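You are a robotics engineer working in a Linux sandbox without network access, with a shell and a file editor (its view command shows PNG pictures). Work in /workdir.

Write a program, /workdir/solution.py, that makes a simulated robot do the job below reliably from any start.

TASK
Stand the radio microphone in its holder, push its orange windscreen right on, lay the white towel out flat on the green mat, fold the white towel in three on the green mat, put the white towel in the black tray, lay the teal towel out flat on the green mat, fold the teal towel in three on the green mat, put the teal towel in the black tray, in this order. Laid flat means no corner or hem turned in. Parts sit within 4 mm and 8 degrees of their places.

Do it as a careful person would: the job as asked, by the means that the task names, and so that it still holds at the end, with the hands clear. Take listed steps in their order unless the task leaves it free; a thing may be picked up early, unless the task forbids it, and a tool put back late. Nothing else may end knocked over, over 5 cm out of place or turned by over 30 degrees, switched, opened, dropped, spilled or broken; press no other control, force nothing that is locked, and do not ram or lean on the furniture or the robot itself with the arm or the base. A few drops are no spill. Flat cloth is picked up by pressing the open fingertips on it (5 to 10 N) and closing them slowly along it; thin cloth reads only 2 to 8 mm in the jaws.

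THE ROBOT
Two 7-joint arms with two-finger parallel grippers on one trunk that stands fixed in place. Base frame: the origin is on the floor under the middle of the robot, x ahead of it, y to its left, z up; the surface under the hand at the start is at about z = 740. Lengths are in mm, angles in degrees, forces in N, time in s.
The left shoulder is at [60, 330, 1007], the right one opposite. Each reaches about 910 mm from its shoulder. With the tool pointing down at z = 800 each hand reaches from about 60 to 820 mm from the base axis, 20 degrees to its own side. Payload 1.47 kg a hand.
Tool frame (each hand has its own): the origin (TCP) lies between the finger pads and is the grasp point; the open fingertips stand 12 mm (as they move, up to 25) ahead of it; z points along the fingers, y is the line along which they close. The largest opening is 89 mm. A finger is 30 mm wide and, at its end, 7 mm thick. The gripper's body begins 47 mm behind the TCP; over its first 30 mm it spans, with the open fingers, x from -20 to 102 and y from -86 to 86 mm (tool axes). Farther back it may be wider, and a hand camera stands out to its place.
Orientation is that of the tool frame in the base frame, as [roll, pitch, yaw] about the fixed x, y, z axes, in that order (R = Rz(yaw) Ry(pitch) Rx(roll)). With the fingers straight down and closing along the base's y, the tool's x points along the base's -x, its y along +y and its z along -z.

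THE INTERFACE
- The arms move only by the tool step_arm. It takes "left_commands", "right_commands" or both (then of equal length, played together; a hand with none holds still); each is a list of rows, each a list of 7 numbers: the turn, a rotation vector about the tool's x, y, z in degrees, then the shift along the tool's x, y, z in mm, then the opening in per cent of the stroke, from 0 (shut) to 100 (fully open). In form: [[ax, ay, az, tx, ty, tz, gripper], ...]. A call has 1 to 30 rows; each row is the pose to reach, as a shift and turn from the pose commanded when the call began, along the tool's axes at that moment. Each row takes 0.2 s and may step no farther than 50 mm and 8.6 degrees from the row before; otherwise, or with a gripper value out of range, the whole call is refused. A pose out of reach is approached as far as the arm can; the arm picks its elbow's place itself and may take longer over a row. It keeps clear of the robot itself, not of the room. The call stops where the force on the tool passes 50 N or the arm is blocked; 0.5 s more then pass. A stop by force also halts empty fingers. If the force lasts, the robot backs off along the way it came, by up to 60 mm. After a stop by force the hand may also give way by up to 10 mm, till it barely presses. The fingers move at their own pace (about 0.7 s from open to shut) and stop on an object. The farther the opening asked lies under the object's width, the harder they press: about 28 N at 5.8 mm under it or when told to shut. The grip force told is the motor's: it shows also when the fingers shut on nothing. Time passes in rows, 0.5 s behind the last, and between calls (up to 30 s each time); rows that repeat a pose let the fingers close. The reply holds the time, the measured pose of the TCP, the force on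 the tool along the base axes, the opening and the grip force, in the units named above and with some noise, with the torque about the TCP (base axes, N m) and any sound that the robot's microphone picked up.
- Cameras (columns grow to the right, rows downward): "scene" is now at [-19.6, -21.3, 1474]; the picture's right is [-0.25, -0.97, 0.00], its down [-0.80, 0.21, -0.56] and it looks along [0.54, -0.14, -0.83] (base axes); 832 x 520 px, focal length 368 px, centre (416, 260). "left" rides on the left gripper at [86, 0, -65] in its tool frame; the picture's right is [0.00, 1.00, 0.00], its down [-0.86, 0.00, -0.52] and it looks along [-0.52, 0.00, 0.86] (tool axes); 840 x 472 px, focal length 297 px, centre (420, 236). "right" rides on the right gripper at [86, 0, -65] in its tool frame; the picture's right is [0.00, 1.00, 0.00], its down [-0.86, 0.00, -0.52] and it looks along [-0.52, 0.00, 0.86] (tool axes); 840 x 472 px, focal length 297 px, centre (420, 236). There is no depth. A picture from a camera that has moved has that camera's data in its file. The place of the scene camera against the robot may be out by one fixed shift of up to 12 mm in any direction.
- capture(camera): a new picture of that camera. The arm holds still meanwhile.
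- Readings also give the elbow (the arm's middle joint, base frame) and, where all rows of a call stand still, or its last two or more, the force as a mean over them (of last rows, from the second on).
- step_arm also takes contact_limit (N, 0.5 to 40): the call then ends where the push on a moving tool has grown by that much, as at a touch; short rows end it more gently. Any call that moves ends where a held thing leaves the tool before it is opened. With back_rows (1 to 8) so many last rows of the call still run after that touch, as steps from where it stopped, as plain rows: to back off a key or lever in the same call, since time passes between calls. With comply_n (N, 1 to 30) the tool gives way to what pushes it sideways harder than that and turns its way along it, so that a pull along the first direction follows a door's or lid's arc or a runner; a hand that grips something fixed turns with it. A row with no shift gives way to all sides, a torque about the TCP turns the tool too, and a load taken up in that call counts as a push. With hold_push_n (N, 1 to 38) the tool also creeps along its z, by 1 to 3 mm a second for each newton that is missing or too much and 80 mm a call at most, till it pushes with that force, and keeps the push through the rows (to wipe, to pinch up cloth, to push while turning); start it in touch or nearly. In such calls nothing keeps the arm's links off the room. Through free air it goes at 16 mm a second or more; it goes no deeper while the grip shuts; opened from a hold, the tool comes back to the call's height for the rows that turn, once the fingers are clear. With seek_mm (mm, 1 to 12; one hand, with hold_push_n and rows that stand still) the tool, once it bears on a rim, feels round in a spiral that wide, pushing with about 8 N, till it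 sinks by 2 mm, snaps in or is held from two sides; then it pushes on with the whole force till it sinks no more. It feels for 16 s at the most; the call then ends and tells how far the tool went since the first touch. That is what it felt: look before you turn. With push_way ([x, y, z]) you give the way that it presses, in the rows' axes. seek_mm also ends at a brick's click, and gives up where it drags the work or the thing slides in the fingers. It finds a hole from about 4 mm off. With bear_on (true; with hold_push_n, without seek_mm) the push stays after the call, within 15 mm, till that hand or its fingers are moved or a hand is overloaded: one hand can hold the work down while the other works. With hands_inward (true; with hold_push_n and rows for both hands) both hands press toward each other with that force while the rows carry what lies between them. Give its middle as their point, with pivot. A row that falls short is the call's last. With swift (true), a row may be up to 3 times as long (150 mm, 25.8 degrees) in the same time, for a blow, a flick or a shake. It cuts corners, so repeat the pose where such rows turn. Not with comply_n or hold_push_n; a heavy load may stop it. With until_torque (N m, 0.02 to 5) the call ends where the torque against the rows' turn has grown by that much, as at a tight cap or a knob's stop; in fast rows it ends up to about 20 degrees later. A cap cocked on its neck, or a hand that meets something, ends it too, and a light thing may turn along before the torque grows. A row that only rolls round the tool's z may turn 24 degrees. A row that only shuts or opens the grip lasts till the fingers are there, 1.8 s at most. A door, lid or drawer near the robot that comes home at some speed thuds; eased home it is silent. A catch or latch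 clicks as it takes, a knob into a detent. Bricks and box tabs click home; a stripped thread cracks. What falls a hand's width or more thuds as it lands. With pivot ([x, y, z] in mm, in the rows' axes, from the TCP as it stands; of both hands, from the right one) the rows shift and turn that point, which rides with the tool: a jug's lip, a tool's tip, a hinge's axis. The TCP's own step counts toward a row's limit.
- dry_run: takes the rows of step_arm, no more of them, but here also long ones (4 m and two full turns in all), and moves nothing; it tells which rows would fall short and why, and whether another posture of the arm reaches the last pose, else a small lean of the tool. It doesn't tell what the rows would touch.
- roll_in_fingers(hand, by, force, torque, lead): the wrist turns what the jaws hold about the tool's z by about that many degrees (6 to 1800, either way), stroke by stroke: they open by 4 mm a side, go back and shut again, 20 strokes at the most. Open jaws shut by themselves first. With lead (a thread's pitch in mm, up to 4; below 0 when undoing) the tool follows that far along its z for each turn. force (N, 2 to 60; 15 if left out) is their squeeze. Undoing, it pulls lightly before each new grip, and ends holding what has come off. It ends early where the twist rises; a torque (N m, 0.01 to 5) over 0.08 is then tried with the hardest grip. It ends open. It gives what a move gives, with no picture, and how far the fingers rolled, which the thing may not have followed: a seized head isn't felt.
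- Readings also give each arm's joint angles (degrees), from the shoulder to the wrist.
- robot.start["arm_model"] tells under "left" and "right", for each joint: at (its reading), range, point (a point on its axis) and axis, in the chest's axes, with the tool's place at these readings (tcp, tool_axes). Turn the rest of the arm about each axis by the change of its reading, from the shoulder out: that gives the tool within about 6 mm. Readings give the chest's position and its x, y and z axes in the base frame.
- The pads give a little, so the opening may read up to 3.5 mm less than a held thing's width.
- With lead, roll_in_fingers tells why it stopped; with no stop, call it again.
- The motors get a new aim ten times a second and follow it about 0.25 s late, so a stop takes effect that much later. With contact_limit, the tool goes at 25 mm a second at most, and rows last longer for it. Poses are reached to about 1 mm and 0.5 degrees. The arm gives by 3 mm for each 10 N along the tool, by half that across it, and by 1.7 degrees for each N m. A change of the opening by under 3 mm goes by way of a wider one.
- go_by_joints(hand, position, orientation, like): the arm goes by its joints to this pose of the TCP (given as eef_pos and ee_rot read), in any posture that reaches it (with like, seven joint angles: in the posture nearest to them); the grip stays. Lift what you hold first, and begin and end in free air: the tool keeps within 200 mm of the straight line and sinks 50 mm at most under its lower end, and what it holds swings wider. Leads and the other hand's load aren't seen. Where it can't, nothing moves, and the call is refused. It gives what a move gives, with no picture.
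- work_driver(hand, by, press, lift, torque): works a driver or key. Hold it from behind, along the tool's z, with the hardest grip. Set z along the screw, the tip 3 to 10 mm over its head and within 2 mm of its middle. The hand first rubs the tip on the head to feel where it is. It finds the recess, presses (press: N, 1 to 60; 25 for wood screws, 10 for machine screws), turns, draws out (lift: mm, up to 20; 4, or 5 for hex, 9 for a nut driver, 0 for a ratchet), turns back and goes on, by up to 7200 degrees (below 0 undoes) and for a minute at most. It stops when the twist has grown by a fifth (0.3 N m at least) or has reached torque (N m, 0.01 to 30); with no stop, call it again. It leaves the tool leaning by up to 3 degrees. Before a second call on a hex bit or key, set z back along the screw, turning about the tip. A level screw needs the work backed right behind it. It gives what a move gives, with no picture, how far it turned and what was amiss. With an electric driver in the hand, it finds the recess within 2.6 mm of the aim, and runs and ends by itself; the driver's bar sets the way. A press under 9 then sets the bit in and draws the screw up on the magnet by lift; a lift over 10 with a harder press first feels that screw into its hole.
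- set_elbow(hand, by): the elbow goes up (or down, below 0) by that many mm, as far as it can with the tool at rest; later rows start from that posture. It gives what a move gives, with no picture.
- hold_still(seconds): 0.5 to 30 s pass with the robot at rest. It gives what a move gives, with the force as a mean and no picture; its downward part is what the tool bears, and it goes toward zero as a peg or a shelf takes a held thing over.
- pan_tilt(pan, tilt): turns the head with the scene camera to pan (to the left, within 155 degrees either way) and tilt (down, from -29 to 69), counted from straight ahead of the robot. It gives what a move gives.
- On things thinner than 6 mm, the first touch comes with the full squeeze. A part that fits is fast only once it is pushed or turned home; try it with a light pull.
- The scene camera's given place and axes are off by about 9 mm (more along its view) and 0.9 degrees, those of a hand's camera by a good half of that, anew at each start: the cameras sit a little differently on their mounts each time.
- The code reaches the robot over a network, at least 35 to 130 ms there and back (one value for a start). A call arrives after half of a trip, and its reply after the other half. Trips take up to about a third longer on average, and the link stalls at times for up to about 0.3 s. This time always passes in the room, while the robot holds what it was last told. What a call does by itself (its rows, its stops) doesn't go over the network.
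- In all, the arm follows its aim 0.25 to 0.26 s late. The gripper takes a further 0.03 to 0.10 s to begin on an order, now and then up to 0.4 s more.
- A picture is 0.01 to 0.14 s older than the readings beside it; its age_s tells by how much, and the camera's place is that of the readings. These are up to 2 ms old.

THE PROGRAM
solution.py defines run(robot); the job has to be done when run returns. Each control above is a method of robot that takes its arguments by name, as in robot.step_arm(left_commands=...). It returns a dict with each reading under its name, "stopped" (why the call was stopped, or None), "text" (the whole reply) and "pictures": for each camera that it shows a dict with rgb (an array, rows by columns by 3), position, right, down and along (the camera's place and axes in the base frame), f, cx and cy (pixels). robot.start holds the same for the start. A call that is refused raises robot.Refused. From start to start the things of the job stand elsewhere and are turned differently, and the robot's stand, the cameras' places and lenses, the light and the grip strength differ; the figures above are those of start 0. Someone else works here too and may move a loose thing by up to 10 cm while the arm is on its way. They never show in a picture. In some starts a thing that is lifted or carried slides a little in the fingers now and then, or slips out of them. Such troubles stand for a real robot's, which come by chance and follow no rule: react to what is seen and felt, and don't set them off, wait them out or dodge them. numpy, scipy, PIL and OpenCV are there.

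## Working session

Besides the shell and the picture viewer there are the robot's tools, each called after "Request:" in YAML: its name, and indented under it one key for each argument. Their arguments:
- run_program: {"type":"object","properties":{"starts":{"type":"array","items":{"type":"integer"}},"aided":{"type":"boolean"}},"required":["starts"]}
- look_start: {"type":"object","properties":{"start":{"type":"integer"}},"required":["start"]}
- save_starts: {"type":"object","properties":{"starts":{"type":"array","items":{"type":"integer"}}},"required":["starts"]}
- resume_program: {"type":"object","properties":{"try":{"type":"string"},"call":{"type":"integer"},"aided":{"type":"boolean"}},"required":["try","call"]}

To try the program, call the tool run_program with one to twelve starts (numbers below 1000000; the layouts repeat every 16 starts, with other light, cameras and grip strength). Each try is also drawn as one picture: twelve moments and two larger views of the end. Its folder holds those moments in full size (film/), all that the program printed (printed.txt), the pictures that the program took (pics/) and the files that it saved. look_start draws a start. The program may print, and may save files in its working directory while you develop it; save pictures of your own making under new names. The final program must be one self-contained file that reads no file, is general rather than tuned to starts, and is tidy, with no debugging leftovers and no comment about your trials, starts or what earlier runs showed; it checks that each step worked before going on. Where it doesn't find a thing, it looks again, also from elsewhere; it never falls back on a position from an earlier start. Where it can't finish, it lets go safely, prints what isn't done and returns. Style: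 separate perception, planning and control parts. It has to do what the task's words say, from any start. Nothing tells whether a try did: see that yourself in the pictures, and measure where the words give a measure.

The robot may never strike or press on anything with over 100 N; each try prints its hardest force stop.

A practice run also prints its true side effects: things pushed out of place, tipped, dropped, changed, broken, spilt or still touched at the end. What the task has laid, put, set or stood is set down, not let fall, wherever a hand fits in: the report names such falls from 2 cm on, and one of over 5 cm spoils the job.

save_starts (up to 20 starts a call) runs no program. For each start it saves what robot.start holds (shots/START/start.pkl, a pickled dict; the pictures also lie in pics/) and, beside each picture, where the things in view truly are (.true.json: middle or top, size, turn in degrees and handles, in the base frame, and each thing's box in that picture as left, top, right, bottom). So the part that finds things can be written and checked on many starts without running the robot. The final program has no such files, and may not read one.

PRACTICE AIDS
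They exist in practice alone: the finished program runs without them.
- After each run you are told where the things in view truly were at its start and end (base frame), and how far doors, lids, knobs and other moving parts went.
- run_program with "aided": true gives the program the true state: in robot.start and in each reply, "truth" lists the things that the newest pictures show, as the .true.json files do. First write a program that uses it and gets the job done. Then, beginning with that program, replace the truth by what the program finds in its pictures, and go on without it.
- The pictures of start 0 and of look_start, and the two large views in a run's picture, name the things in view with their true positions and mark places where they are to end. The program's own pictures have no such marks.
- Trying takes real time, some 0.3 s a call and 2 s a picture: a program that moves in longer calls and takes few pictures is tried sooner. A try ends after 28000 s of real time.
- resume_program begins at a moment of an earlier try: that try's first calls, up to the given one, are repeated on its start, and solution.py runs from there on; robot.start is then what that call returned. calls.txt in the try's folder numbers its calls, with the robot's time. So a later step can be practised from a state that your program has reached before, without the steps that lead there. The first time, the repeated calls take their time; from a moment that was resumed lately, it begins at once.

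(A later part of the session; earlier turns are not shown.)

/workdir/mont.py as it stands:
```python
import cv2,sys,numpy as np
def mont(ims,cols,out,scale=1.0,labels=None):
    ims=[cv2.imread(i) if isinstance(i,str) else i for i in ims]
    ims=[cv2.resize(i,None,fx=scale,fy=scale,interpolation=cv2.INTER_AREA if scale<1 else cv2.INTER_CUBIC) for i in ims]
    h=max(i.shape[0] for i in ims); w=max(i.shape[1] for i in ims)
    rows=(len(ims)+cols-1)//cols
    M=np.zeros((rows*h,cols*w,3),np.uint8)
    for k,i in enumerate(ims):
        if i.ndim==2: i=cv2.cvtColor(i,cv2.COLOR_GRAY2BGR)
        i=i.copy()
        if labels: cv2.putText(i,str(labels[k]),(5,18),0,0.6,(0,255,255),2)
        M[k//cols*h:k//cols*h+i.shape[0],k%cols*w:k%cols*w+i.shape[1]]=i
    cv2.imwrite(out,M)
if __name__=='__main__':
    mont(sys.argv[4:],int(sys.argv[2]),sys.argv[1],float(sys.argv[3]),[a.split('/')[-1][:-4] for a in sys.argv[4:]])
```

View /workdir/tmp/a.png

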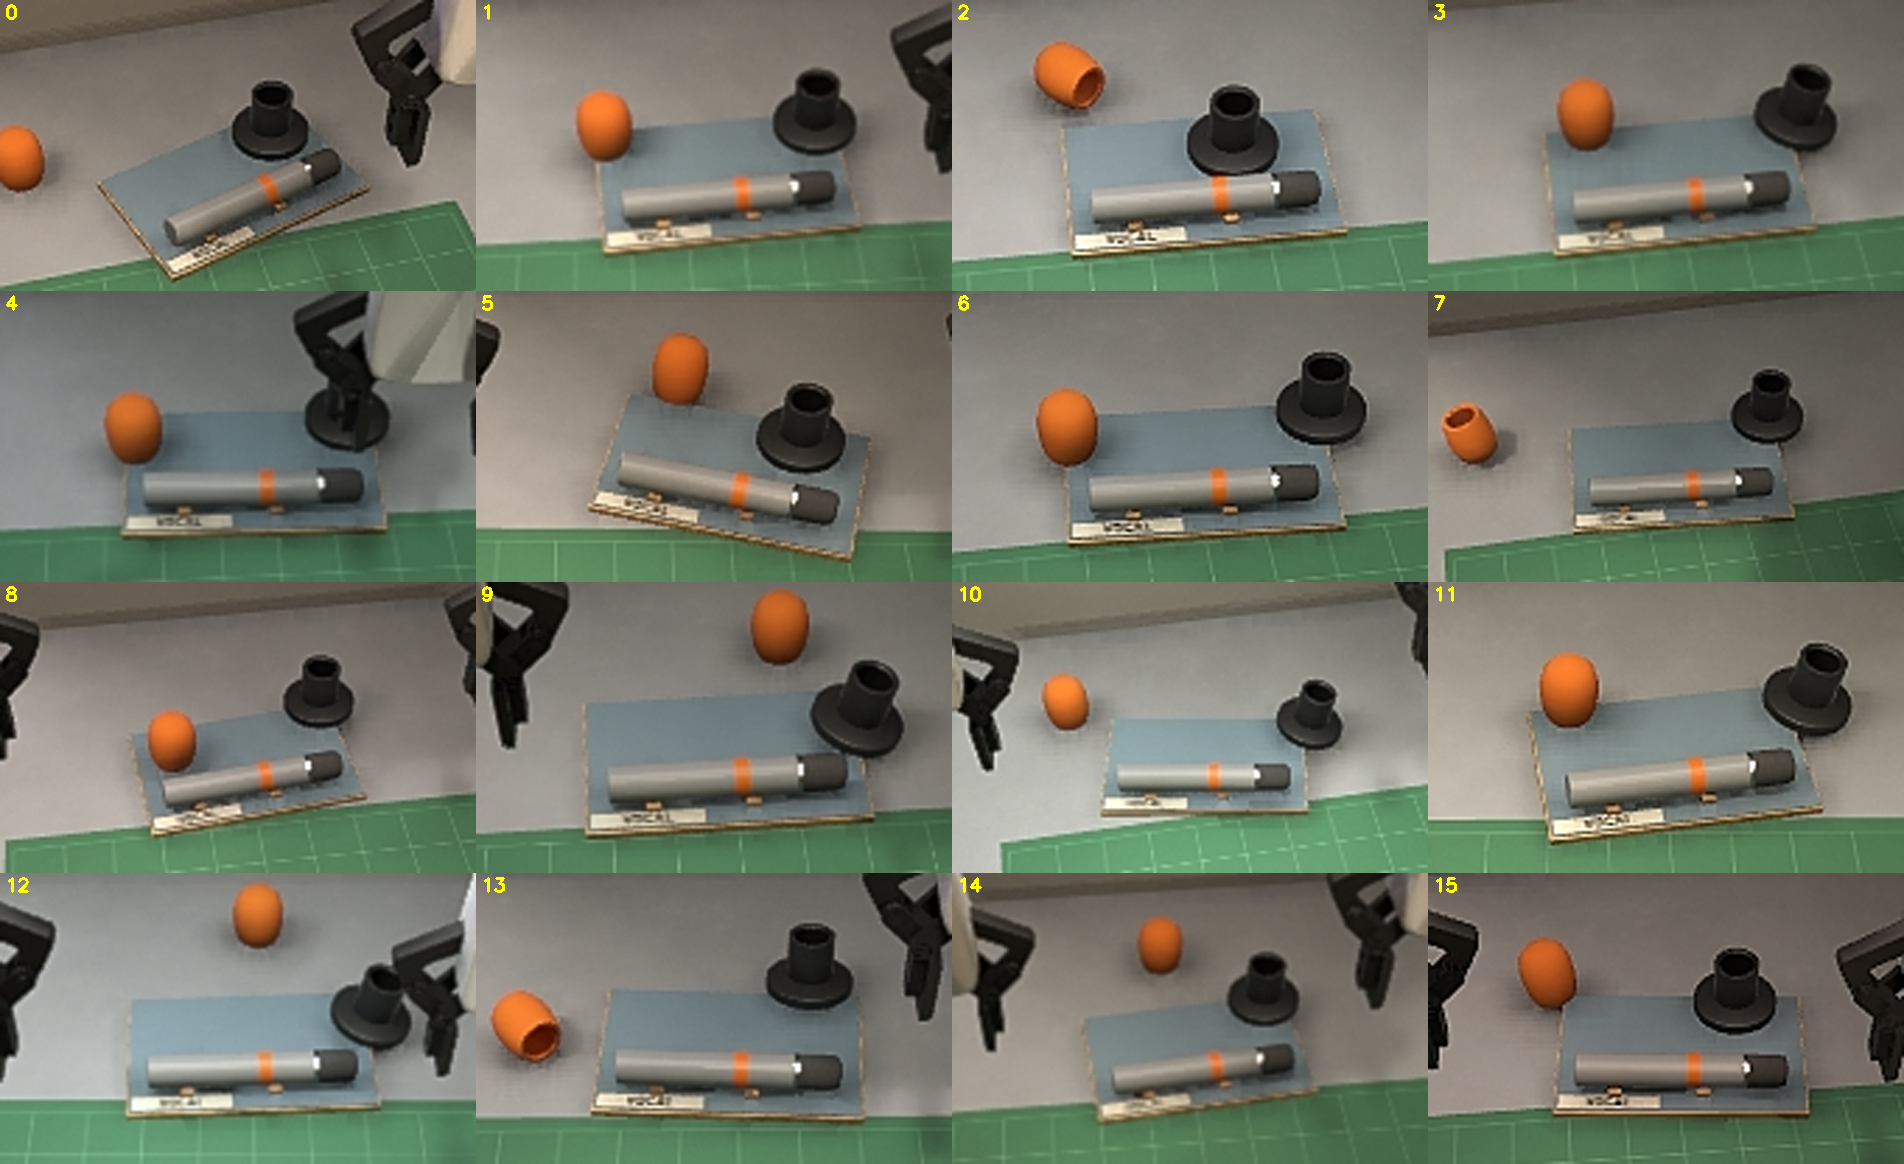

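```bash
cd /workdir; mkdir -p src; cat > src/base0.py <<'E'
import numpy as np, cv2, time, pickle
from scipy.spatial.transform import Rotation as Rot

def unit(v):
    v = np.asarray(v, float); return v / np.linalg.norm(v)
def frame(z, x):
    z = unit(z); x = unit(np.asarray(x, float) - z * np.dot(x, z))
    return np.column_stack([x, np.cross(z, x), z])
def down(az):
    a = np.radians(az); return frame([0, 0, -1], [np.cos(a), np.sin(a), 0])

class Rig:
    def __init__(s, robot):
        s.robot = robot; s.r = dict(robot.start)
        s.grip = {h: (100 if s.r[h + '_grip_force'] < 5 else 0) for h in ('left', 'right')}
        s.n = 0; s.t0 = time.time()
    def take(s, r, what=''):
        s.r.update(r); s.n += 1
        print('#%d %s t=%.1f real=%.0f' % (s.n, what, s.r['time'], time.time() - s.t0), 'stopped:', r.get('stopped'), list(r.get('pictures', {})),
              *['%s p=%s f=%s gap=%s gf=%s' % (h[0], s.r[h + '_eef_pos'], s.r[h + '_force'], s.r[h + '_finger_gap'], s.r[h + '_grip_force']) for h in ('left', 'right') if h in what], flush=True)
        return r
    def pose(s, h):
        return np.array(s.r[h + '_eef_pos'], float), Rot.from_euler('xyz', s.r[h + '_ee_rot'], degrees=True).as_matrix()
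    def cap(s, c):
        r = s.take(s.robot.capture(camera=c), 'cap'); return r['pictures'][c]
    def truth(s, name):
        for t in s.r.get('truth', []) if isinstance(s.r.get('truth'), list) else s.r['truth']['things']:
            if t['name'] == name: return t
    def move(s, goals, step=45, turn=8, rows=1, **kw):
        st = {h: s.pose(h) for h in goals}; d = {}
        n = rows
        for h, (p, R, g) in goals.items():
            p0, R0 = st[h]
            dp = R0.T @ (np.asarray(p, float) - p0) if p is not None else np.zeros(3)
            rv = Rot.from_matrix(R0.T @ R).as_rotvec(degrees=True) if R is not None else np.zeros(3)
            d[h] = (dp, rv, s.grip[h], s.grip[h] if g is None else g)
            n = max(n, int(np.ceil(np.linalg.norm(dp) / step)), int(np.ceil(np.linalg.norm(rv) / turn)))
        m = min(n, 30)
        cmd = {h + '_commands': [[*map(float, rv * k / n), *map(float, dp * k / n), float(g0 + (g1 - g0) * k / n)] for k in range(1, m + 1)] for h, (dp, rv, g0, g1) in d.items()}
        r = s.take(s.robot.step_arm(**cmd, **kw), ' '.join(goals) + ' rows=%d' % m)
        for h in goals: s.grip[h] = cmd[h + '_commands'][-1][6]
        if n > m and not r['stopped']: return s.move(goals, step, turn, 1, **kw)
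        return r
    def go(s, h, p=None, R=None, g=None, **kw):
        return s.move({h: (p, R, g)}, **kw)
E
cat > src/e1.py <<'E'
def run(robot):
    g = Rig(robot)
    print(type(robot.start.get('truth')), [a for a in dir(robot) if a[0] != '_'])
    w = g.truth('white towel'); print(w)
    c = np.array(w['own_corners'][3]); m = np.array(w['centre'])
    u = unit((m - c)[:2]); p = c[:2] + 25 * u
    az = np.degrees(np.arctan2(u[1], u[0])) + 90
    r = g.go('right', [*p, 900], down(az), 50); print(r['text']); print(r.keys())
    g.cap('right')
    g.go('right', [*p, 790])
    r = g.go('right', [*p, 750], contact_limit=5, step=5); print(r['text'])
    g.cap('right')
    r = g.go('right', g=0, rows=10, hold_push_n=7); print(r['text'])
    g.cap('right')
    g.go('right', [*p, 900])
    g.go('right', [400, -400, 1200])
    g.cap('scene'); print(g.truth('white towel'))
    g.go('right', [425, -170, 1230], down(180))
    g.cap('scene'); print(g.truth('white towel'))
    g.go('left', [425, 200, 1000], frame([0, -1, -0.0], [0, 0, 1]))
    g.cap('left'); g.cap('right')
    g.cap('scene'); print(g.truth('white towel'))
E
cat src/base0.py src/e1.py > solution.py
```

```text
(no output)
```

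Request:
run_program:
  starts: [0]
  aided: true

```text
start 0: the program ran to its end; ended at 21 s after 16 calls; force stops 0; side effects: white towel is still touched; picture: runs/002_start0/film.png
truly, at the start (base frame, mm): microphone holder middle [769.0, -274.0, 775.0], turned 33.0 degrees; radio microphone middle [673.0, -230.0, 764.0], turned -163.0 degrees; foam windscreen middle [780.0, -15.0, 768.0], turned -12.0 degrees; white towel middle [321.0, -567.0, 760.0], its own corners [[411.0, -573.0, 754.0], [320.0, -543.0, 742.0], [364.0, -501.0, 759.0], [254.0, -696.0, 749.0]], 26% lying open; green mat top [425.0, -170.0, 740.0], turned 90.0 degrees; stage tray top [327.0, 257.0, 744.0], turned -89.0 degrees; teal towel middle [305.0, -814.0, 755.0], its own corners [[398.0, -857.0, 743.0], [323.0, -795.0, 742.0], [163.0, -715.0, 715.0], [284.0, -960.0, 743.0]], 47% lying open; black tray middle [327.0, 257.0, 752.0], turned -89.0 degrees
truly, at the end (base frame, mm): microphone holder middle [769.0, -274.0, 775.0], turned 33.0 degrees; radio microphone middle [673.0, -230.0, 764.0], turned -163.0 degrees; foam windscreen middle [780.0, -15.0, 768.0], turned -12.0 degrees; white towel middle [408.0, -162.0, 1029.0], its own corners [[377.0, -215.0, 956.0], [410.0, -142.0, 832.0], [387.0, -110.0, 993.0], [428.0, -172.0, 1203.0]], 13% lying open; green mat top [425.0, -170.0, 740.0], turned 90.0 degrees; stage tray top [327.0, 257.0, 744.0], turned -89.0 degrees; teal towel middle [305.0, -814.0, 755.0], its own corners [[398.0, -857.0, 743.0], [323.0, -795.0, 742.0], [163.0, -715.0, 715.0], [284.0, -960.0, 743.0]], 47% lying open; black tray middle [327.0, 257.0, 752.0], turned -89.0 degrees; red t-shirt middle [788.0, 318.0, 790.0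], its own corners (two of the hem, then the upper outer ends) [[911.0, 322.0, 746.0], [774.0, 308.0, 745.0], [902.0, 378.0, 745.0], [857.0, 261.0, 745.0]], the middle of its top edge [652.0, 351.0, 748.0], 11% lying open
9, 1092.8]
left_ee_rot: [180.0, 0.0, -180.0]
left_force: [0.7, -0.4, -0.7]
left_mean force: [-0.04, 0.0, 0.0]
left_torque: [0.02, 0.02, -0.02]
left_finger_gap: 88.7
left_grip_force: 0.1
left_joint angles: [-74.5, -19.7, 37.2, 111.5, 11.8, 84.6, 139.9]
left_elbow: [74.4, 264.2, 1296.0]
right_eef_pos: [266.5, -676.5, 770.5]
right_ee_rot: [179.6, 0.3, 152.7]
right_force: [0.3, 2.2, 6.8]
right_mean force: [0.52, 1.36, 7.08]
right_torque: [0.17, -0.05, -0.01]
right_finger_gap: 7.4
right_grip_force: 25.6
right_joint angles: [37.3, -82.5, -90.6, 135.7, -84.9, 83.8, -160.0]
right_elbow: [-138.3, -547.6, 1042.4]
right joints allow a turn about the tool's z of: [360.0, -10.0]
chest position: [0.1, 0.3, 1007.3]
chest axes: [[1.0, 0.0, 0.0001], [0.0, 1.0, -0.0002], [-0.0001, 0.0002, 1.0]]
head pan, tilt: [-14.5, 55.9]
#7 cap t=10.5 real=25 stopped: None ['right']
#8 right rows=3 t=11.7 real=29 stopped: None [] r p=[264.6, -674.7, 896.9] f=[0.7, -0.4, -0.6] gap=7.0 gf=25.2
#9 right rows=10 t=14.3 real=36 stopped: None [] r p=[404.7, -400.5, 1199.0] f=[-0.2, -0.6, -0.1] gap=7.0 gf=25.2
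#10 cap t=14.3 real=37 stopped: None ['scene']
{'name': 'white towel', 'centre': [398.0, -375.0, 1000.0], 'corners': [[315.0, -366.0, 910.0], [459.0, -423.0, 901.0], [474.0, -360.0, 870.0], [335.0, -327.0, 943.0]], 'top_z': 1198.0, 'own_corners': [[354.0, -395.0, 922.0], [410.0, -362.0, 803.0], [412.0, -303.0, 973.0], [407.0, -404.0, 1172.0]], 'lies_open': 0.13}
#11 right rows=6 t=16.9 real=43 stopped: None [] r p=[423.2, -169.0, 1229.8] f=[0.5, -0.2, -0.5] gap=7.0 gf=25.3
#12 cap t=16.9 real=45 stopped: None ['scene']
{'name': 'white towel', 'centre': [416.0, -165.0, 1029.0], 'corners': [[341.0, -178.0, 967.0], [361.0, -218.0, 937.0], [490.0, -181.0, 933.0], [473.0, -110.0, 891.0]], 'top_z': 1228.0, 'own_corners': [[390.0, -220.0, 956.0], [442.0, -157.0, 834.0], [388.0, -110.0, 993.0], [428.0, -172.0, 1203.0]], 'lies_open': 0.12}
#13 left rows=15 t=20.8 real=55 stopped: None [] l p=[421.2, 292.2, 1025.8] f=[0.2, 0.2, 0.0] gap=88.7 gf=0.0
#14 cap t=20.8 real=56 stopped: None ['left']
#15 cap t=20.8 real=57 stopped: None ['right']
#16 cap t=20.8 real=58 stopped: None ['scene']
{'name': 'white towel', 'centre': [408.0, -163.0, 1029.0], 'corners': [[334.0, -175.0, 969.0], [348.0, -218.0, 940.0], [479.0, -179.0, 930.0], [455.0, -108.0, 889.0]], 'top_z': 1228.0, 'own_corners': [[377.0, -215.0, 956.0], [411.0, -143.0, 832.0], [387.0, -110.0, 993.0], [428.0, -172.0, 1203.0]], 'lies_open': 0.13}
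```

```bash
cd /workdir; ls runs/002_start0 runs/002_start0/*/; head -c 1800 runs/002_start0/printed.txt; grep -A3 '^#4' runs/002_start0/printed.txt; grep dict_keys runs/002_start0/printed.txt; head -5 runs/002_start0/calls.txt | cut -c1-200; python3 mont.py tmp/a.png 3 0.75 runs/002_start0/pics/0{01,02,03,04,05,06,07,08}*.png
```

```text
runs/002_start0:
calls.txt
film
film.png
pics
printed.txt
solution.py

runs/002_start0/film/:
00_0s.png
01_6s.png
02_6s.png
03_12s.png
04_12s.png
05_14s.png
06_14s.png
07_17s.png
08_17s.png
09_21s.png
10_21s.png
11_21s.png

runs/002_start0/pics/:
000_left.json
000_left.png
000_right.json
000_right.png
000_scene.json
000_scene.png
002_right.json
002_right.png
006_right.json
006_right.png
008_right.json
008_right.png
012_scene.json
012_scene.png
014_scene.json
014_scene.png
016_left.json
016_left.png
017_right.json
017_right.png
018_scene.json
018_scene.png
<class 'list'> ['Refused', 'start']
{'name': 'white towel', 'centre': [321.0, -567.0, 760.0], 'corners': [[242.0, -567.0, 759.0], [254.0, -696.0, 749.0], [407.0, -600.0, 767.0], [338.0, -467.0, 766.0]], 'top_z': 795.0, 'own_corners': [[411.0, -573.0, 754.0], [320.0, -543.0, 742.0], [364.0, -501.0, 759.0], [254.0, -696.0, 749.0]], 'lies_open': 0.26}
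#1 right rows=11 t=2.8 real=2 stopped: None [] r p=[265.0, -671.6, 900.4] f=[-0.6, 0.1, 0.2] gap=44.2 gf=0.1
time: 2.8
left_eef_pos: [409.2, 525.8, 1092.8]
left_ee_rot: [180.0, 0.0, -180.0]
left_force: [-1.0, 0.1, 0.8]
left_torque: [0.01, 0.0, -0.01]
left_finger_gap: 88.7
left_grip_force: 0.0
left_joint angles: [-74.5, -19.7, 37.2, 111.5, 11.8, 84.6, 139.9]
left_elbow: [75.1, 263.6, 1297.6]
right_eef_pos: [265.0, -671.6, 900.4]
right_ee_rot: [179.7, -0.2, 152.4]
right_force: [-0.6, 0.1, 0.2]
right_torque: [-0.01, 0.05, 0.03]
right_finger_gap: 44.2
right_grip_force: 0.1
right_joint angles: [37.3, -77.3, -71.4, 131.0, -67.8, 95.3, -160.9]
right_elbow: [-133.5, -540.5, 1086.7]
right joints allow a turn about the tool's z of: [360.0, -20.0]
chest position: [0.2, 0.2, 1007.3]
chest axes: [[1.0, -0.0001, 0.0], [0.0001, 1.0, -0.0001], [0.0, 0.0001, 1.0]]
head pan, tilt: [-14.5, 55.9]
dict_keys(['stopped', 'text', 'time', 'left_eef_pos', 'left_ee_rot', 'left_force', 'left_torque', 'left_finger_gap', 'left_grip_force', 'left_joint angles', 'left_elbow', 'right_eef_pos', 'right_ee_rot', 'right_force', 'right_torque', 'right_finger_gap', 'right_grip_force', 'right_joint angles', 'right_elbow', "right joints allow a turn about the tool's z of", 'chest position', 'chest axes', 'head pan, tilt', 'truth', 'pictures'])
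#2 cap t=2.8 real=3 stopped: None ['right']
#3 right rows=3 t=4.0 real=5 stopped: None [] r p=[265.8, -675.2, 790.3] f=[0.0,#4 right rows=9 t=5.9 real=9 stopped: stopped in row 7 (right hand): the force on the tool changed by as much as was asked; the commanded pose now lies on the row's line, as far along as the tool got [] r p=[267.0, -677.2, 769.7] f=[-1.1, 0.2, 3.4] gap=44.2 gf=1.1
time: 5.9
left_eef_pos: [409.1, 525.8, 1092.8]
left_ee_rot: [180.0, 0.0, -180.0]
dict_keys(['stopped', 'text', 'time', 'left_eef_pos', 'left_ee_rot', 'left_force', 'left_torque', 'left_finger_gap', 'left_grip_force', 'left_joint angles', 'left_elbow', 'right_eef_pos', 'right_ee_rot', 'right_force', 'right_torque', 'right_finger_gap', 'right_grip_force', 'right_joint angles', 'right_elbow', "right joints allow a turn about the tool's z of", 'chest position', 'chest axes', 'head pan, tilt', 'truth', 'pictures'])
1 2.8 s step_arm
2 2.8 s capture
3 4.0 s step_arm
4 5.9 s step_arm
5 6.0 s capture[ WARN:0@0.021] global loadsave.cpp:275 findDecoder imread_('runs/002_start0/pics/001*.png'): can't open/read file: check file path/integrity
[ WARN:0@0.042] global loadsave.cpp:275 findDecoder imread_('runs/002_start0/pics/003*.png'): can't open/read file: check file path/integrity
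[ WARN:0@0.042] global loadsave.cpp:275 findDecoder imread_('runs/002_start0/pics/004*.png'): can't open/read file: check file path/integrity
[ WARN:0@0.042] global loadsave.cpp:275 findDecoder imread_('runs/002_start0/pics/005*.png'): can't open/read file: check file path/integrity
[ WARN:0@0.062] global loadsave.cpp:275 findDecoder imread_('runs/002_start0/pics/007*.png'): can't open/read file: check file path/integrity
Traceback (most recent call last):
  File "/workdir/mont.py", line 15, in <module>
    mont(sys.argv[4:],int(sys.argv[2]),sys.argv[1],float(sys.argv[3]),[a.split('/')[-1][:-4] for a in sys.argv[4:]])
    ~~~~^^^^^^^^^^^^^^^^^^^^^^^^^^^^^^^^^^^^^^^^^^^^^^^^^^^^^^^^^^^^^^^^^^^^^^^^^^^^^^^^^^^^^^^^^^^^^^^^^^^^^^^^^^^^
  File "/workdir/mont.py", line 4, in mont
    ims=[cv2.resize(i,None,fx=scale,fy=scale,interpolation=cv2.INTER_AREA if scale<1 else cv2.INTER_CUBIC) for i in ims]
         ~~~~~~~~~~^^^^^^^^^^^^^^^^^^^^^^^^^^^^^^^^^^^^^^^^^^^^^^^^^^^^^^^^^^^^^^^^^^^^^^^^^^^^^^^^^^^^^^^
cv2.error: OpenCV(4.12.0) /io/opencv/modules/imgproc/src/resize.cpp:4208: error: (-215:Assertion failed) !ssize.empty() in function 'resize'
```

View /workdir/runs/002_start0/film.png

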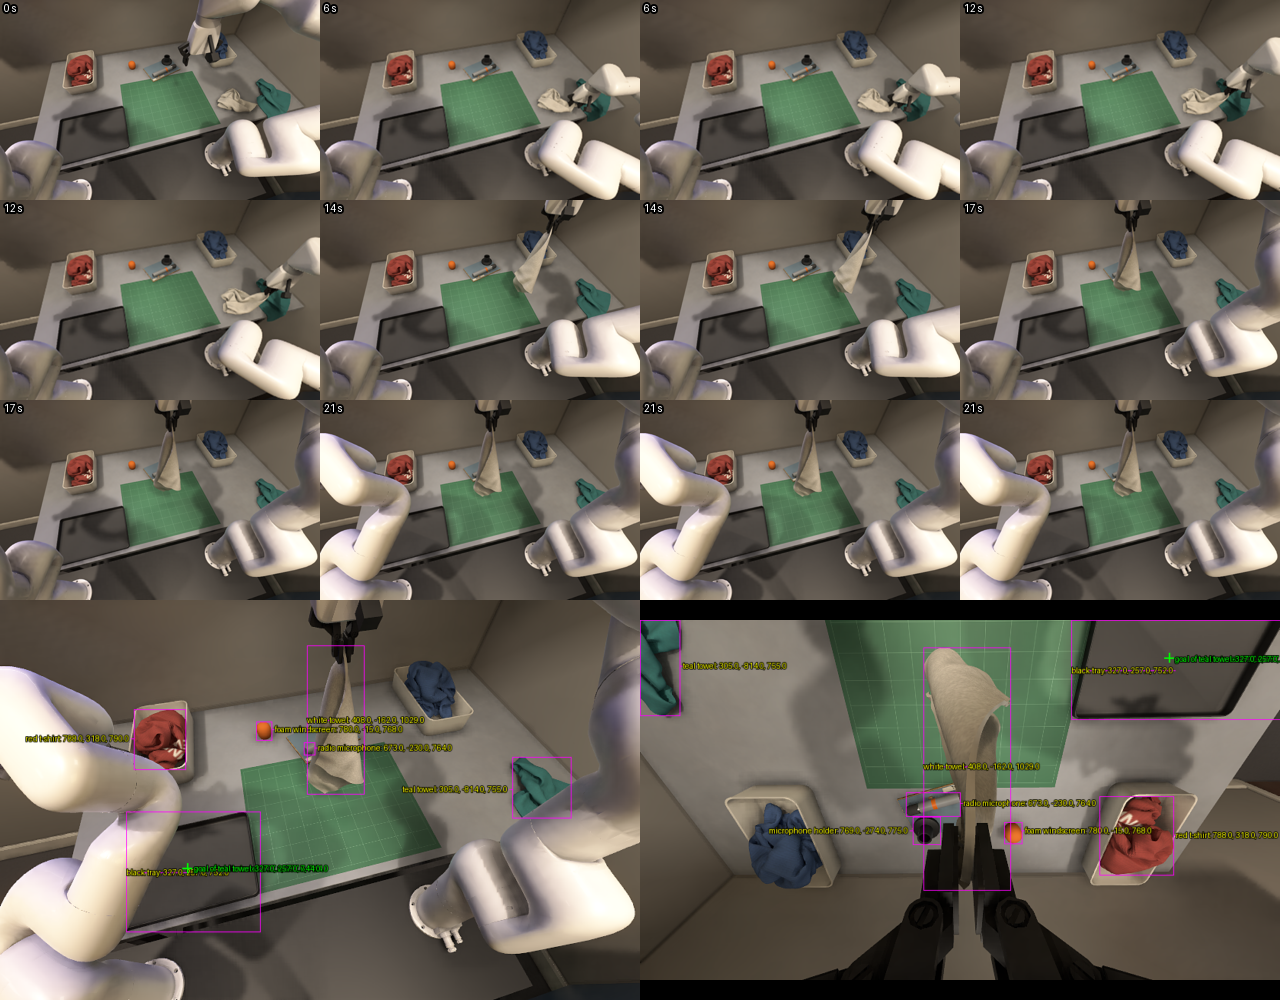

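```bash
cd /workdir; python3 mont.py tmp/a.png 2 1 runs/002_start0/pics/0{02,06,08,16}*.png
```

```text
(no output)
```

View /workdir/tmp/a.png

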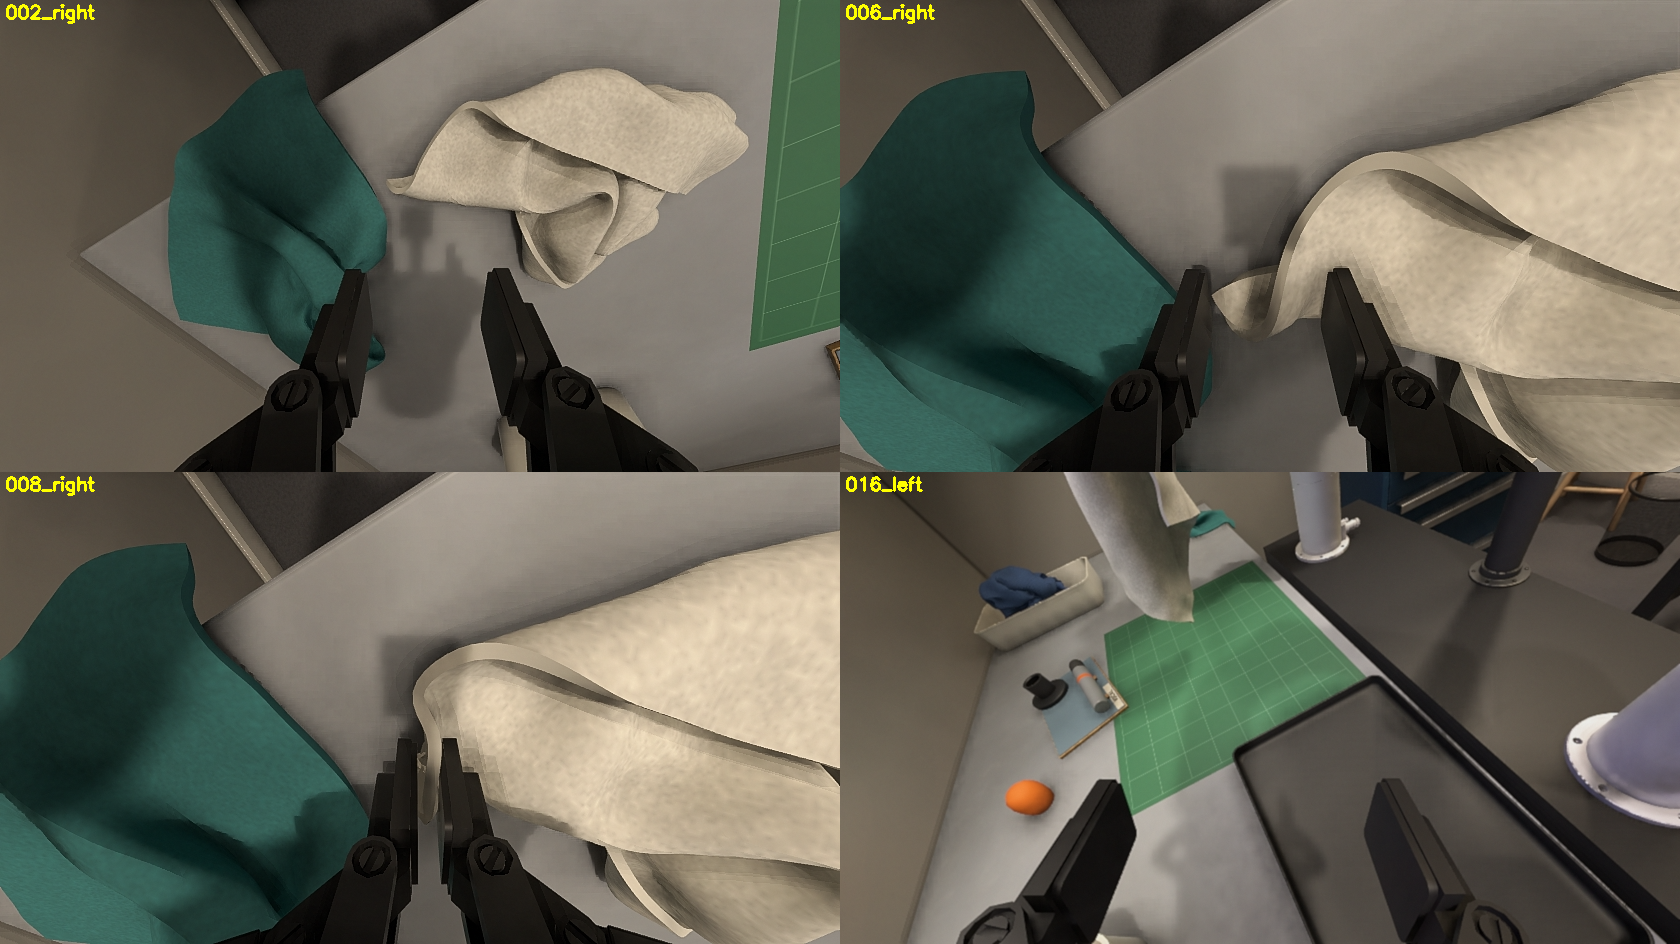

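```bash
cd /workdir; cat > src/kin0.py <<'E'
class Chain:
    def __init__(s, model, chest_pos, chest_axes):
        C = np.array(chest_axes, float).T; o = np.array(chest_pos, float)
        s.q0 = np.array(model['at'], float)
        s.axis = np.array([unit(C @ a) for a in model['axis']])
        s.point = np.array(model['point']) @ C.T + o
        s.tcp = C @ model['tcp'] + o
        s.R = Rot.from_matrix(C @ np.array(model['tool_axes']).T).as_matrix()
        s.lo, s.hi = np.array(model['range'], float).T
        s.side = np.sign(s.point[0][1])
    def fk(s, q):
        turns = Rot.from_rotvec(s.axis * np.radians(q - s.q0)[:, None]).as_matrix()
        R = np.eye(3); t = np.zeros(3); pts = []; axs = []
        for T, a, p in zip(turns, s.axis, s.point):
            pts.append(R @ p + t); axs.append(R @ a)
            t = t + R @ (p - T @ p); R = R @ T
        return R @ s.tcp + t, R @ s.R, np.array(pts), np.array(axs)
    def ik(s, p, R, q, rest=None, n=60):
        q = np.array(q, float)
        for i in range(n):
            p1, R1, pts, axs = s.fk(q)
            e = np.r_[(p - p1) / 300, Rot.from_matrix(R @ R1.T).as_rotvec()]
            if np.linalg.norm(e) < 1e-3 and (rest is None or i > n - 15): break
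            J = np.vstack([np.cross(axs, p1 - pts).T / 300, axs.T])
            Ji = J.T @ np.linalg.inv(J @ J.T + 2e-3 * np.eye(6))
            dq = np.degrees(Ji @ e)
            if rest is not None and i < n - 15: dq += (np.eye(7) - Ji @ J) @ (0.3 * (rest - q) * [1, 1, 1, 0, .5, 0, 0])
            q = np.clip(q + dq * min(1, 20 / max(np.abs(dq).max(), 1e-9)), s.lo + 2, s.hi - 2)
        return q, np.linalg.norm(e) * 300
E
cat > t1.py <<'E'
exec(open('src/base0.py').read()); exec(open('src/kin0.py').read())
np.set_printoptions(precision=0,suppress=True,linewidth=200)
for i in range(16):
    s=pickle.load(open(f'shots/{i}/start.pkl','rb'))
    print(i,np.array(s['left_eef_pos']),np.array(s['left_joint angles']),np.array(s['right_eef_pos']),np.array(s['right_joint angles']),s['chest position'],s['head pan, tilt'],[s['pictures'][c]['f'] for c in ('scene','left','right')],s['pictures']['scene']['position'])
s=pickle.load(open('shots/0/start.pkl','rb'))
ch={h:Chain(s['arm_model'][h],s['chest position'],s['chest axes']) for h in ('left','right')}
print(ch['right'].fk(np.array([37.3, -77.3, -71.4, 131.0, -67.8, 95.3, -160.9]))[0])
def follow(h,q,p,R):
    p0,R0,_,_=ch[h].fk(np.array(q)); rv=Rot.from_matrix(R@R0.T).as_rotvec()
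    for t in np.linspace(0,1,16):
        q,e=ch[h].ik(p0+(p-p0)*t,Rot.from_rotvec(rv*t).as_matrix()@R0,q)
    print(q,e,ch[h].fk(q)[2][3])
follow('right',s['right_joint angles'],np.array([265,-672,900]),down(152.4))
follow('left',s['left_joint angles'],np.array([425,200,1000]),frame([0,-1,0],[0,0,1]))
for h in ch: print(ch[h].fk(np.zeros(7)))
E
python3 t1.py
```

```text
0 [ 409.  526. 1093.] [-74. -20.  37. 112.  12.  84. 140.] [ 375. -271. 1092.] [  73.  -46.  -40.  123.  -27.   95. -139.] [0.2, 0.1, 1007.3] [-14.5, 55.9] [367.7, 297.2, 297.2] [ -20.  -21. 1474.]
1 [ 423.  187. 1022.] [  39.  -18.  -15.  125.   -5.   72. -154.] [ 416. -202. 1059.] [  80.  -32.  -47.  120.  -23.   83. -139.] [0.1, -0.0, 1007.2] [-5.3, 55.8] [389.2, 297.2, 297.2] [ -17.   -8. 1474.]
2 [ 442.  135. 1065.] [  57.  -11.  -27.  111.   -5.   79. -149.] [ 556. -338. 1009.] [ 105.  -36.  -86.  103.  -37.   82. -154.] [0.1, -0.2, 1006.9] [-6.1, 56.1] [427.5, 297.2, 297.2] [ -18.   -9. 1474.]
3 [ 438.  150. 1054.] [  40.  -12.  -13.  115.   -3.   77. -152.] [ 455. -326. 1032.] [  66.  -30.  -53.  122.  -24.   79. -158.] [-0.0, -0.0, 1007.2] [-8.4, 55.5] [407.1, 297.2, 297.2] [ -17.  -12. 1475.]
4 [476. 242. 997.] [  90.  -29.  -66.  121.  -28.   74. -145.] [ 441. -141. 1038.] [  83.  -18.  -50.  116.  -14.   76. -142.] [-0.1, -0.1, 1007.0] [-3.7, 55.3] [394.3, 297.2, 297.2] [ -16.   -6. 1475.]
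5 [ 442.  138. 1037.] [  74.  -14.  -43.  116.  -10.   75. -145.] [ 470. -273. 1025.] [  87.  -36.  -63.  118.  -32.   81. -145.] [0.1, 0.1, 1007.1] [0.0, 55.6] [414.5, 297.2, 297.2] [ -16.    0. 1474.]
6 [ 436.  155. 1067.] [  40.  -13.  -13.  114.   -3.   79. -152.] [ 317. -637. 1103.] [-12. -18. -31. 110.  -9.  86. 138.] [-0.0, -0.1, 1007.0] [-6.9, 55.5] [417.7, 297.2, 297.2] [ -17.  -10. 1474.]
7 [ 508.  586. 1021.] [ -6.   8. -26.  99.   4.  74. 148.] [ 465. -377. 1044.] [-61. -21.  46. 118.  15.  77. 160.] [0.1, 0.0, 1007.0] [-9.2, 55.7] [337.4, 297.2, 297.2] [ -18.  -14. 1474.]
8 [ 446.  126. 1053.] [  41.   -9.  -12.  112.   -2.   77. -150.] [ 498. -307. 1009.] [  76.  -20.  -65.  117.  -19.   72. -161.] [0.0, 0.0, 1007.1] [-7.1, 55.5] [328.5, 297.2, 297.2] [ -17.  -11. 1475.]
9 [ 448.  114. 1040.] [  27.   -7.    2.  112.    0.   74. -151.] [ 398. -236. 1038.] [  76.  -40.  -45.  128.  -27.   83. -138.] [-0.1, 0.1, 1007.1] [-4.0, 55.4] [432.1, 297.2, 297.2] [ -16.   -6. 1475.]
10 [ 444.  128. 1054.] [  59.  -10.  -29.  112.   -5.   77. -148.] [ 426. -266. 1102.] [  89.  -44.  -51.  112.  -33.   98. -137.] [-0.1, -0.0, 1007.0] [-10.7, 56.6] [314.1, 297.2, 297.2] [ -19.  -16. 1473.]
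11 [ 425.  183. 1019.] [  39.  -17.  -15.  125.   -4.   71. -154.] [ 456. -662. 1055.] [-12.   8. -31.  94.   4.  79. 137.] [0.1, -0.1, 1007.1] [0.7, 54.7] [411.0, 297.2, 297.2] [ -15.    1. 1476.]
12 [ 355.  165. 1097.] [  61.  -30.  -24.  121.  -12.   87. -139.] [ 429. -173. 1022.] [  82.  -25.  -50.  123.  -20.   75. -140.] [0.0, -0.2, 1007.0] [-1.1, 54.6] [390.7, 297.2, 297.2] [ -15.   -2. 1476.]
13 [ 398.  235. 1061.] [  36.  -26.  -16.  125.   -7.   80. -157.] [ 435. -159. 1067.] [  85.  -23.  -50.  114.  -18.   82. -140.] [-0.0, 0.0, 1007.1] [0.4, 54.7] [407.9, 297.2, 297.2] [ -15.    1. 1476.]
14 [ 452.   98. 1030.] [  28.   -4.    3.  111.    0.   73. -150.] [ 398. -236. 1098.] [  77.  -38.  -42.  118.  -24.   92. -139.] [-0.1, 0.2, 1006.9] [-6.0, 55.4] [334.4, 297.2, 297.2] [ -17.   -9. 1475.]
15 [ 441.  140. 1029.] [  40.  -10.  -13.  118.   -2.   72. -152.] [ 409. -216. 1027.] [  78.  -35.  -47.  127.  -26.   80. -138.] [-0.1, -0.1, 1007.0] [-6.0, 55.8] [379.0, 297.2, 297.2] [ -17.   -9. 1474.]
[ 265. -672.  901.]
[  37.  -77.  -71.  131.  -68.   95. -161.] 0.0067569802588093465 [-135. -540. 1087.]
[ 58.  39. -87. 138.  90. 137. 173.] 191.45413069700447 [ 204.  198. 1232.]
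(array([ -41.,  330., 1890.]), array([[-1.,  0., -0.],
       [-0., -1., -0.],
       [-0., -0.,  1.]]), array([[  60.,  330., 1007.],
       [  60.,  330., 1007.],
       [  60.,  330., 1300.],
       [ 113.,  330., 1300.],
       [  35.,  330., 1643.],
       [  35.,  330., 1643.],
       [ -41.,  330., 1740.]]), array([[ 0.,  0., -1.],
       [-0.,  1.,  0.],
       [ 0.,  0., -1.],
       [-0.,  1.,  0.],
       [ 0., -0., -1.],
       [-0.,  1., -0.],
       [ 0.,  0., -1.]]))
(array([ -41., -330., 1890.]), array([[-1.,  0.,  0.],
       [-0., -1., -0.],
       [ 0., -0.,  1.]]), array([[  60., -330., 1007.],
       [  60., -330., 1007.],
       [  60., -330., 1300.],
       [ 113., -330., 1300.],
       [  35., -330., 1643.],
       [  35., -330., 1643.],
       [ -41., -330., 1740.]]), array([[ 0.,  0.,  1.],
       [-0.,  1.,  0.],
       [ 0.,  0.,  1.],
       [-0.,  1., -0.],
       [ 0., -0.,  1.],
       [-0.,  1.,  0.],
       [ 0., -0.,  1.]]))
```

```bash
cd /workdir; python3 - <<'E'
s=open('src/base0.py').read()
s=s.replace("""        s.n = 0; s.t0 = time.time()
""","""        s.n = 0; s.t0 = time.time(); s.cmd = {h: s.pose(h) for h in ('left', 'right')}; s.log = []; s.seen = {}
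        s.note(robot.start)
    def note(s, r):
        for t in r.get('truth') or []: s.seen[t['name']] = t
    def joints(s, h, p, R, like):
        r = s.take(s.robot.go_by_joints(hand=h, position=list(map(float, p)), orientation=list(Rot.from_matrix(R).as_euler('xyz', degrees=True)), like=list(map(float, like))), h + ' joints')
        s.cmd[h] = (np.array(p, float), R); print(s.r[h + '_joint angles'])
    def save(s):
        pickle.dump(s.log, open('log.pkl', 'wb'))
""")
s=s.replace("s.r.update(r); s.n += 1","s.r.update(r); s.n += 1; s.note(r)")
s=s.replace("""r = s.take(s.robot.capture(camera=c), 'cap'); return r['pictures'][c]""","""r = s.robot.capture(camera=c); s.r.update(r); s.n += 1; s.note(r)
        p = dict(r['pictures'][c]); p['rgb'] = cv2.imencode('.png', p['rgb'])[1]
        s.log.append(dict(n=s.n, cam=c, pic=p, truth=dict(s.seen), read={k: v for k, v in r.items() if k not in ('pictures', 'text', 'truth')}))
        return r['pictures'][c]""")
s=s.replace("""        for t in s.r.get('truth', []) if isinstance(s.r.get('truth'), list) else s.r['truth']['things']:
            if t['name'] == name: return t""","        return s.seen[name]")
s=s.replace("st = {h: s.pose(h) for h in goals}","st = dict(s.cmd)")
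s=s.replace("""        if n > m and""","""        for h, (dp, rv, g0, g1) in d.items():
            p0, R0 = st[h]
            s.cmd[h] = s.pose(h) if r['stopped'] or 'hold_push_n' in kw else (p0 + R0 @ dp * m / n, R0 @ Rot.from_rotvec(rv * m / n, degrees=True).as_matrix())
        if n > m and""")
s=s.replace("print('#%d %s","OUT('#%d %s").replace("def unit(v)","def OUT(*a, **k):\n    with open('trace.txt', 'a') as f: print(*a, file=f)\ndef unit(v)")
open('src/base0.py','w').write(s)
E
cat > src/e2.py <<'E'
def run(robot):
    g = Rig(robot)
    try: main(g)
    finally: g.save()
def main(g):
    my = g.truth('green mat')['top'][1]
    g.joints('left', [400, 330, 1050], down(0), [0, -20, 0, 120, 0, 80, 0])
    g.joints('right', [400, -330, 1050], down(0), [0, -20, 0, 120, 0, 80, 0])
    g.go('left', [430, my + 160, 935], frame([0, -1, 0], [0, 0, 1]))
    print(g.r['left_joint angles'])
    for name in ('white towel', 'teal towel'):
        w = g.truth(name)
        c = np.array(w['own_corners'][3]); m = np.array(w['centre'])
        u = unit((m - c)[:2]); p = c[:2] + 25 * u
        az = np.degrees(np.arctan2(u[1], u[0])) - 90
        g.go('right', [*p, 900], down(az), 50)
        g.cap('right')
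        g.go('right', [*p, 780])
        g.go('right', [*p, 755], contact_limit=5, step=5)
        g.go('right', g=0, rows=6, hold_push_n=7)
        g.cap('right')
        g.go('right', [*m[:2], 1150])
        g.go('right', [430, my, 1190], down(180), step=40)
        g.robot.hold_still(seconds=1)
        for az in range(180, -150, -45):
            g.go('right', R=down(az), turn=23)
            for c in ('scene', 'right', 'left'): g.cap(c)
        if name == 'white towel':
            g.go('right', [430, my - 350, 1190], down(-30))
            g.go('right', [430, my - 350, 820])
            g.go('right', g=100)
            g.go('right', [430, my - 350, 1000])
E
cat src/base0.py src/e2.py > solution.py
```

```text
(no output)
```

Request:
run_program:
  starts: [1,6,13]
  aided: true

```text
start 1: the program ran to its end; ended at 86 s after 89 calls; force stops 1, the hardest at 53 N; side effects: white towel is still touched; picture: runs/003_start1/film.png
truly, at the start (base frame, mm): microphone holder middle [760.0, -147.0, 775.0], turned -178.0 degrees; radio microphone middle [661.0, -58.0, 764.0], turned -177.0 degrees; foam windscreen middle [746.0, 51.0, 777.0], turned 30.0 degrees; white towel middle [432.0, -475.0, 763.0], its own corners [[520.0, -468.0, 766.0], [427.0, -446.0, 743.0], [468.0, -409.0, 776.0], [410.0, -614.0, 744.0]], 25% lying open; green mat top [425.0, -70.0, 740.0], turned 90.0 degrees; stage tray top [338.0, 416.0, 744.0], turned -91.0 degrees; teal towel middle [391.0, -767.0, 756.0], its own corners [[487.0, -790.0, 743.0], [404.0, -744.0, 742.0], [221.0, -697.0, 743.0], [409.0, -897.0, 764.0]], 46% lying open; black tray middle [338.0, 416.0, 752.0], turned -91.0 degrees; vocal board middle [700.0, -55.0, 747.0],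 turned -87.0 degrees
truly, at the end (base frame, mm): microphone holder middle [760.0, -147.0, 775.0], turned -178.0 degrees; radio microphone middle [661.0, -58.0, 764.0], turned -177.0 degrees; foam windscreen middle [746.0, 51.0, 777.0], turned 30.0 degrees; white towel middle [158.0, -264.0, 767.0], its own corners [[140.0, -295.0, 757.0], [97.0, -215.0, 743.0], [223.0, -245.0, 743.0], [210.0, -310.0, 803.0]], 20% lying open; green mat top [425.0, -70.0, 740.0], turned 90.0 degrees; stage tray top [338.0, 416.0, 744.0], turned -91.0 degrees; teal towel middle [391.0, -767.0, 756.0], its own corners [[487.0, -790.0, 743.0], [404.0, -744.0, 742.0], [221.0, -697.0, 743.0], [409.0, -897.0, 764.0]], 46% lying open; vocal board middle [700.0, -55.0, 747.0], turned -87.0 degrees; black tray middle [338.0, 416.0, 752.0], turned -91.0 degrees
[1.4, -27.2, -1.3, 129.0, -0.5, 78.1, 0.5]
[0.0, -27.2, 0.0, 129.1, 0.0, 78.1, 0.0]
[105.3, -51.7, -101.5, 143.1, 61.8, 46.4, -144.7]

start 6: the program ran to its end; ended at 75 s after 89 calls; force stops 3, the hardest at 55 N; side effects: white towel is still touched; picture: runs/003_start6/film.png
truly, at the start (base frame, mm): microphone holder middle [754.0, -240.0, 775.0], turned -63.0 degrees; radio microphone middle [663.0, -122.0, 764.0], turned 177.0 degrees; foam windscreen middle [738.0, -16.0, 777.0], turned -113.0 degrees; white towel middle [307.0, -516.0, 762.0], its own corners [[413.0, -522.0, 764.0], [316.0, -483.0, 742.0], [370.0, -459.0, 758.0], [222.0, -644.0, 743.0]], 28% lying open; green mat top [425.0, -120.0, 740.0], turned 90.0 degrees; stage tray top [355.0, 379.0, 744.0], turned -88.0 degrees; teal towel middle [458.0, -805.0, 755.0], its own corners [[551.0, -833.0, 743.0], [471.0,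 -783.0, 743.0], [287.0, -739.0, 743.0], [471.0, -947.0, 753.0]], 46% lying open; black tray middle [355.0, 379.0, 752.0], turned -88.0 degrees
truly, at the end (base frame, mm): microphone holder middle [754.0, -240.0, 775.0], turned -63.0 degrees; radio microphone middle [663.0, -122.0, 764.0], turned 177.0 degrees; foam windscreen middle [738.0, -16.0, 777.0], turned -113.0 degrees; white towel middle [133.0, -241.0, 768.0], its own corners [[89.0, -244.0, 758.0], [104.0, -180.0, 743.0], [182.0, -199.0, 737.0], [79.0, -193.0, 769.0]], 19% lying open; green mat top [425.0, -120.0, 740.0], turned 90.0 degrees; stage tray top [355.0, 379.0, 744.0], turned -88.0 degrees; teal towel middle [458.0, -805.0, 755.0], its own corners [[551.0, -833.0, 743.0], [471.0, -783.0, 743.0], [287.0, -739.0, 743.0], [471.0, -947.0, 753.0]], 46% lying open; vocal board middle [702.0, -124.0, 747.0], turned -93.0 degrees; black tray middle [355.0, 379.0, 752.0], turned -88.0 degrees
[1.4, -27.2, -1.3, 129.0, -0.4, 78.2, 0.2]
[0.3, -27.1, -0.1, 129.0, -0.3, 78.1, 0.2]
[116.1, -47.0, -103.3, 141.3, 74.6, 46.2, -152.0]

start 13: the program ran to its end; ended at 84 s after 89 calls; force stops 0; side effects: white towel is still touched; picture: runs/003_start13/film.png
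truly, at the start (base frame, mm): microphone holder middle [798.0, -85.0, 773.0], turned -122.0 degrees; radio microphone middle [671.0, -11.0, 764.0], turned 177.0 degrees; foam windscreen middle [727.0, 168.0, 764.0], turned -53.0 degrees; white towel middle [404.0, -424.0, 762.0], its own corners [[506.0, -424.0, 761.0], [411.0, -390.0, 742.0], [479.0, -375.0, 757.0], [274.0, -517.0, 748.0]], 33% lying open; green mat top [425.0, -20.0, 740.0], turned 90.0 degrees; stage tray top [335.0, 430.0, 744.0], turned -90.0 degrees; teal towel middle [358.0, -650.0, 756.0], its own corners [[448.0, -686.0, 743.0], [375.0, -631.0, 743.0], [196.0, -567.0, 743.0], [354.0, -795.0, 743.0]], 45% lying open; black tray middle [335.0, 430.0, 752.0], turned -90.0 degrees; vocal board middle [711.0, -12.0, 747.0], turned -93.0 degrees
truly, at the end (base frame, mm): microphone holder middle [798.0, -85.0, 773.0], turned -122.0 degrees; radio microphone middle [671.0, -11.0, 764.0], turned 177.0 degrees; foam windscreen middle [727.0, 168.0, 764.0], turned -53.0 degrees; white towel middle [189.0, -267.0, 762.0], its own corners [[292.0, -275.0, 743.0], [156.0, -287.0, 742.0], [221.0, -301.0, 742.0], [253.0, -256.0, 799.0]], 23% lying open; green mat top [425.0, -20.0, 740.0], turned 90.0 degrees; stage tray top [335.0, 430.0, 744.0], turned -90.0 degrees; teal towel middle [358.0, -650.0, 756.0], its own corners [[448.0, -686.0, 743.0], [375.0, -631.0, 743.0], [196.0, -567.0, 743.0], [354.0, -795.0, 743.0]], 45% lying open; black tray middle [335.0, 430.0, 752.0], turned -90.0 degrees; vocal board middle [711.0, -12.0, 747.0], turned -93.0 degrees
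[-1.0, -27.2, 0.7, 129.1, 0.4, 78.1, -0.3]
[0.1, -27.2, -0.1, 129.1, 0.0, 78.1, 0.3]
[96.5, -53.0, -102.5, 143.4, 51.6, 51.4, -139.0]
```

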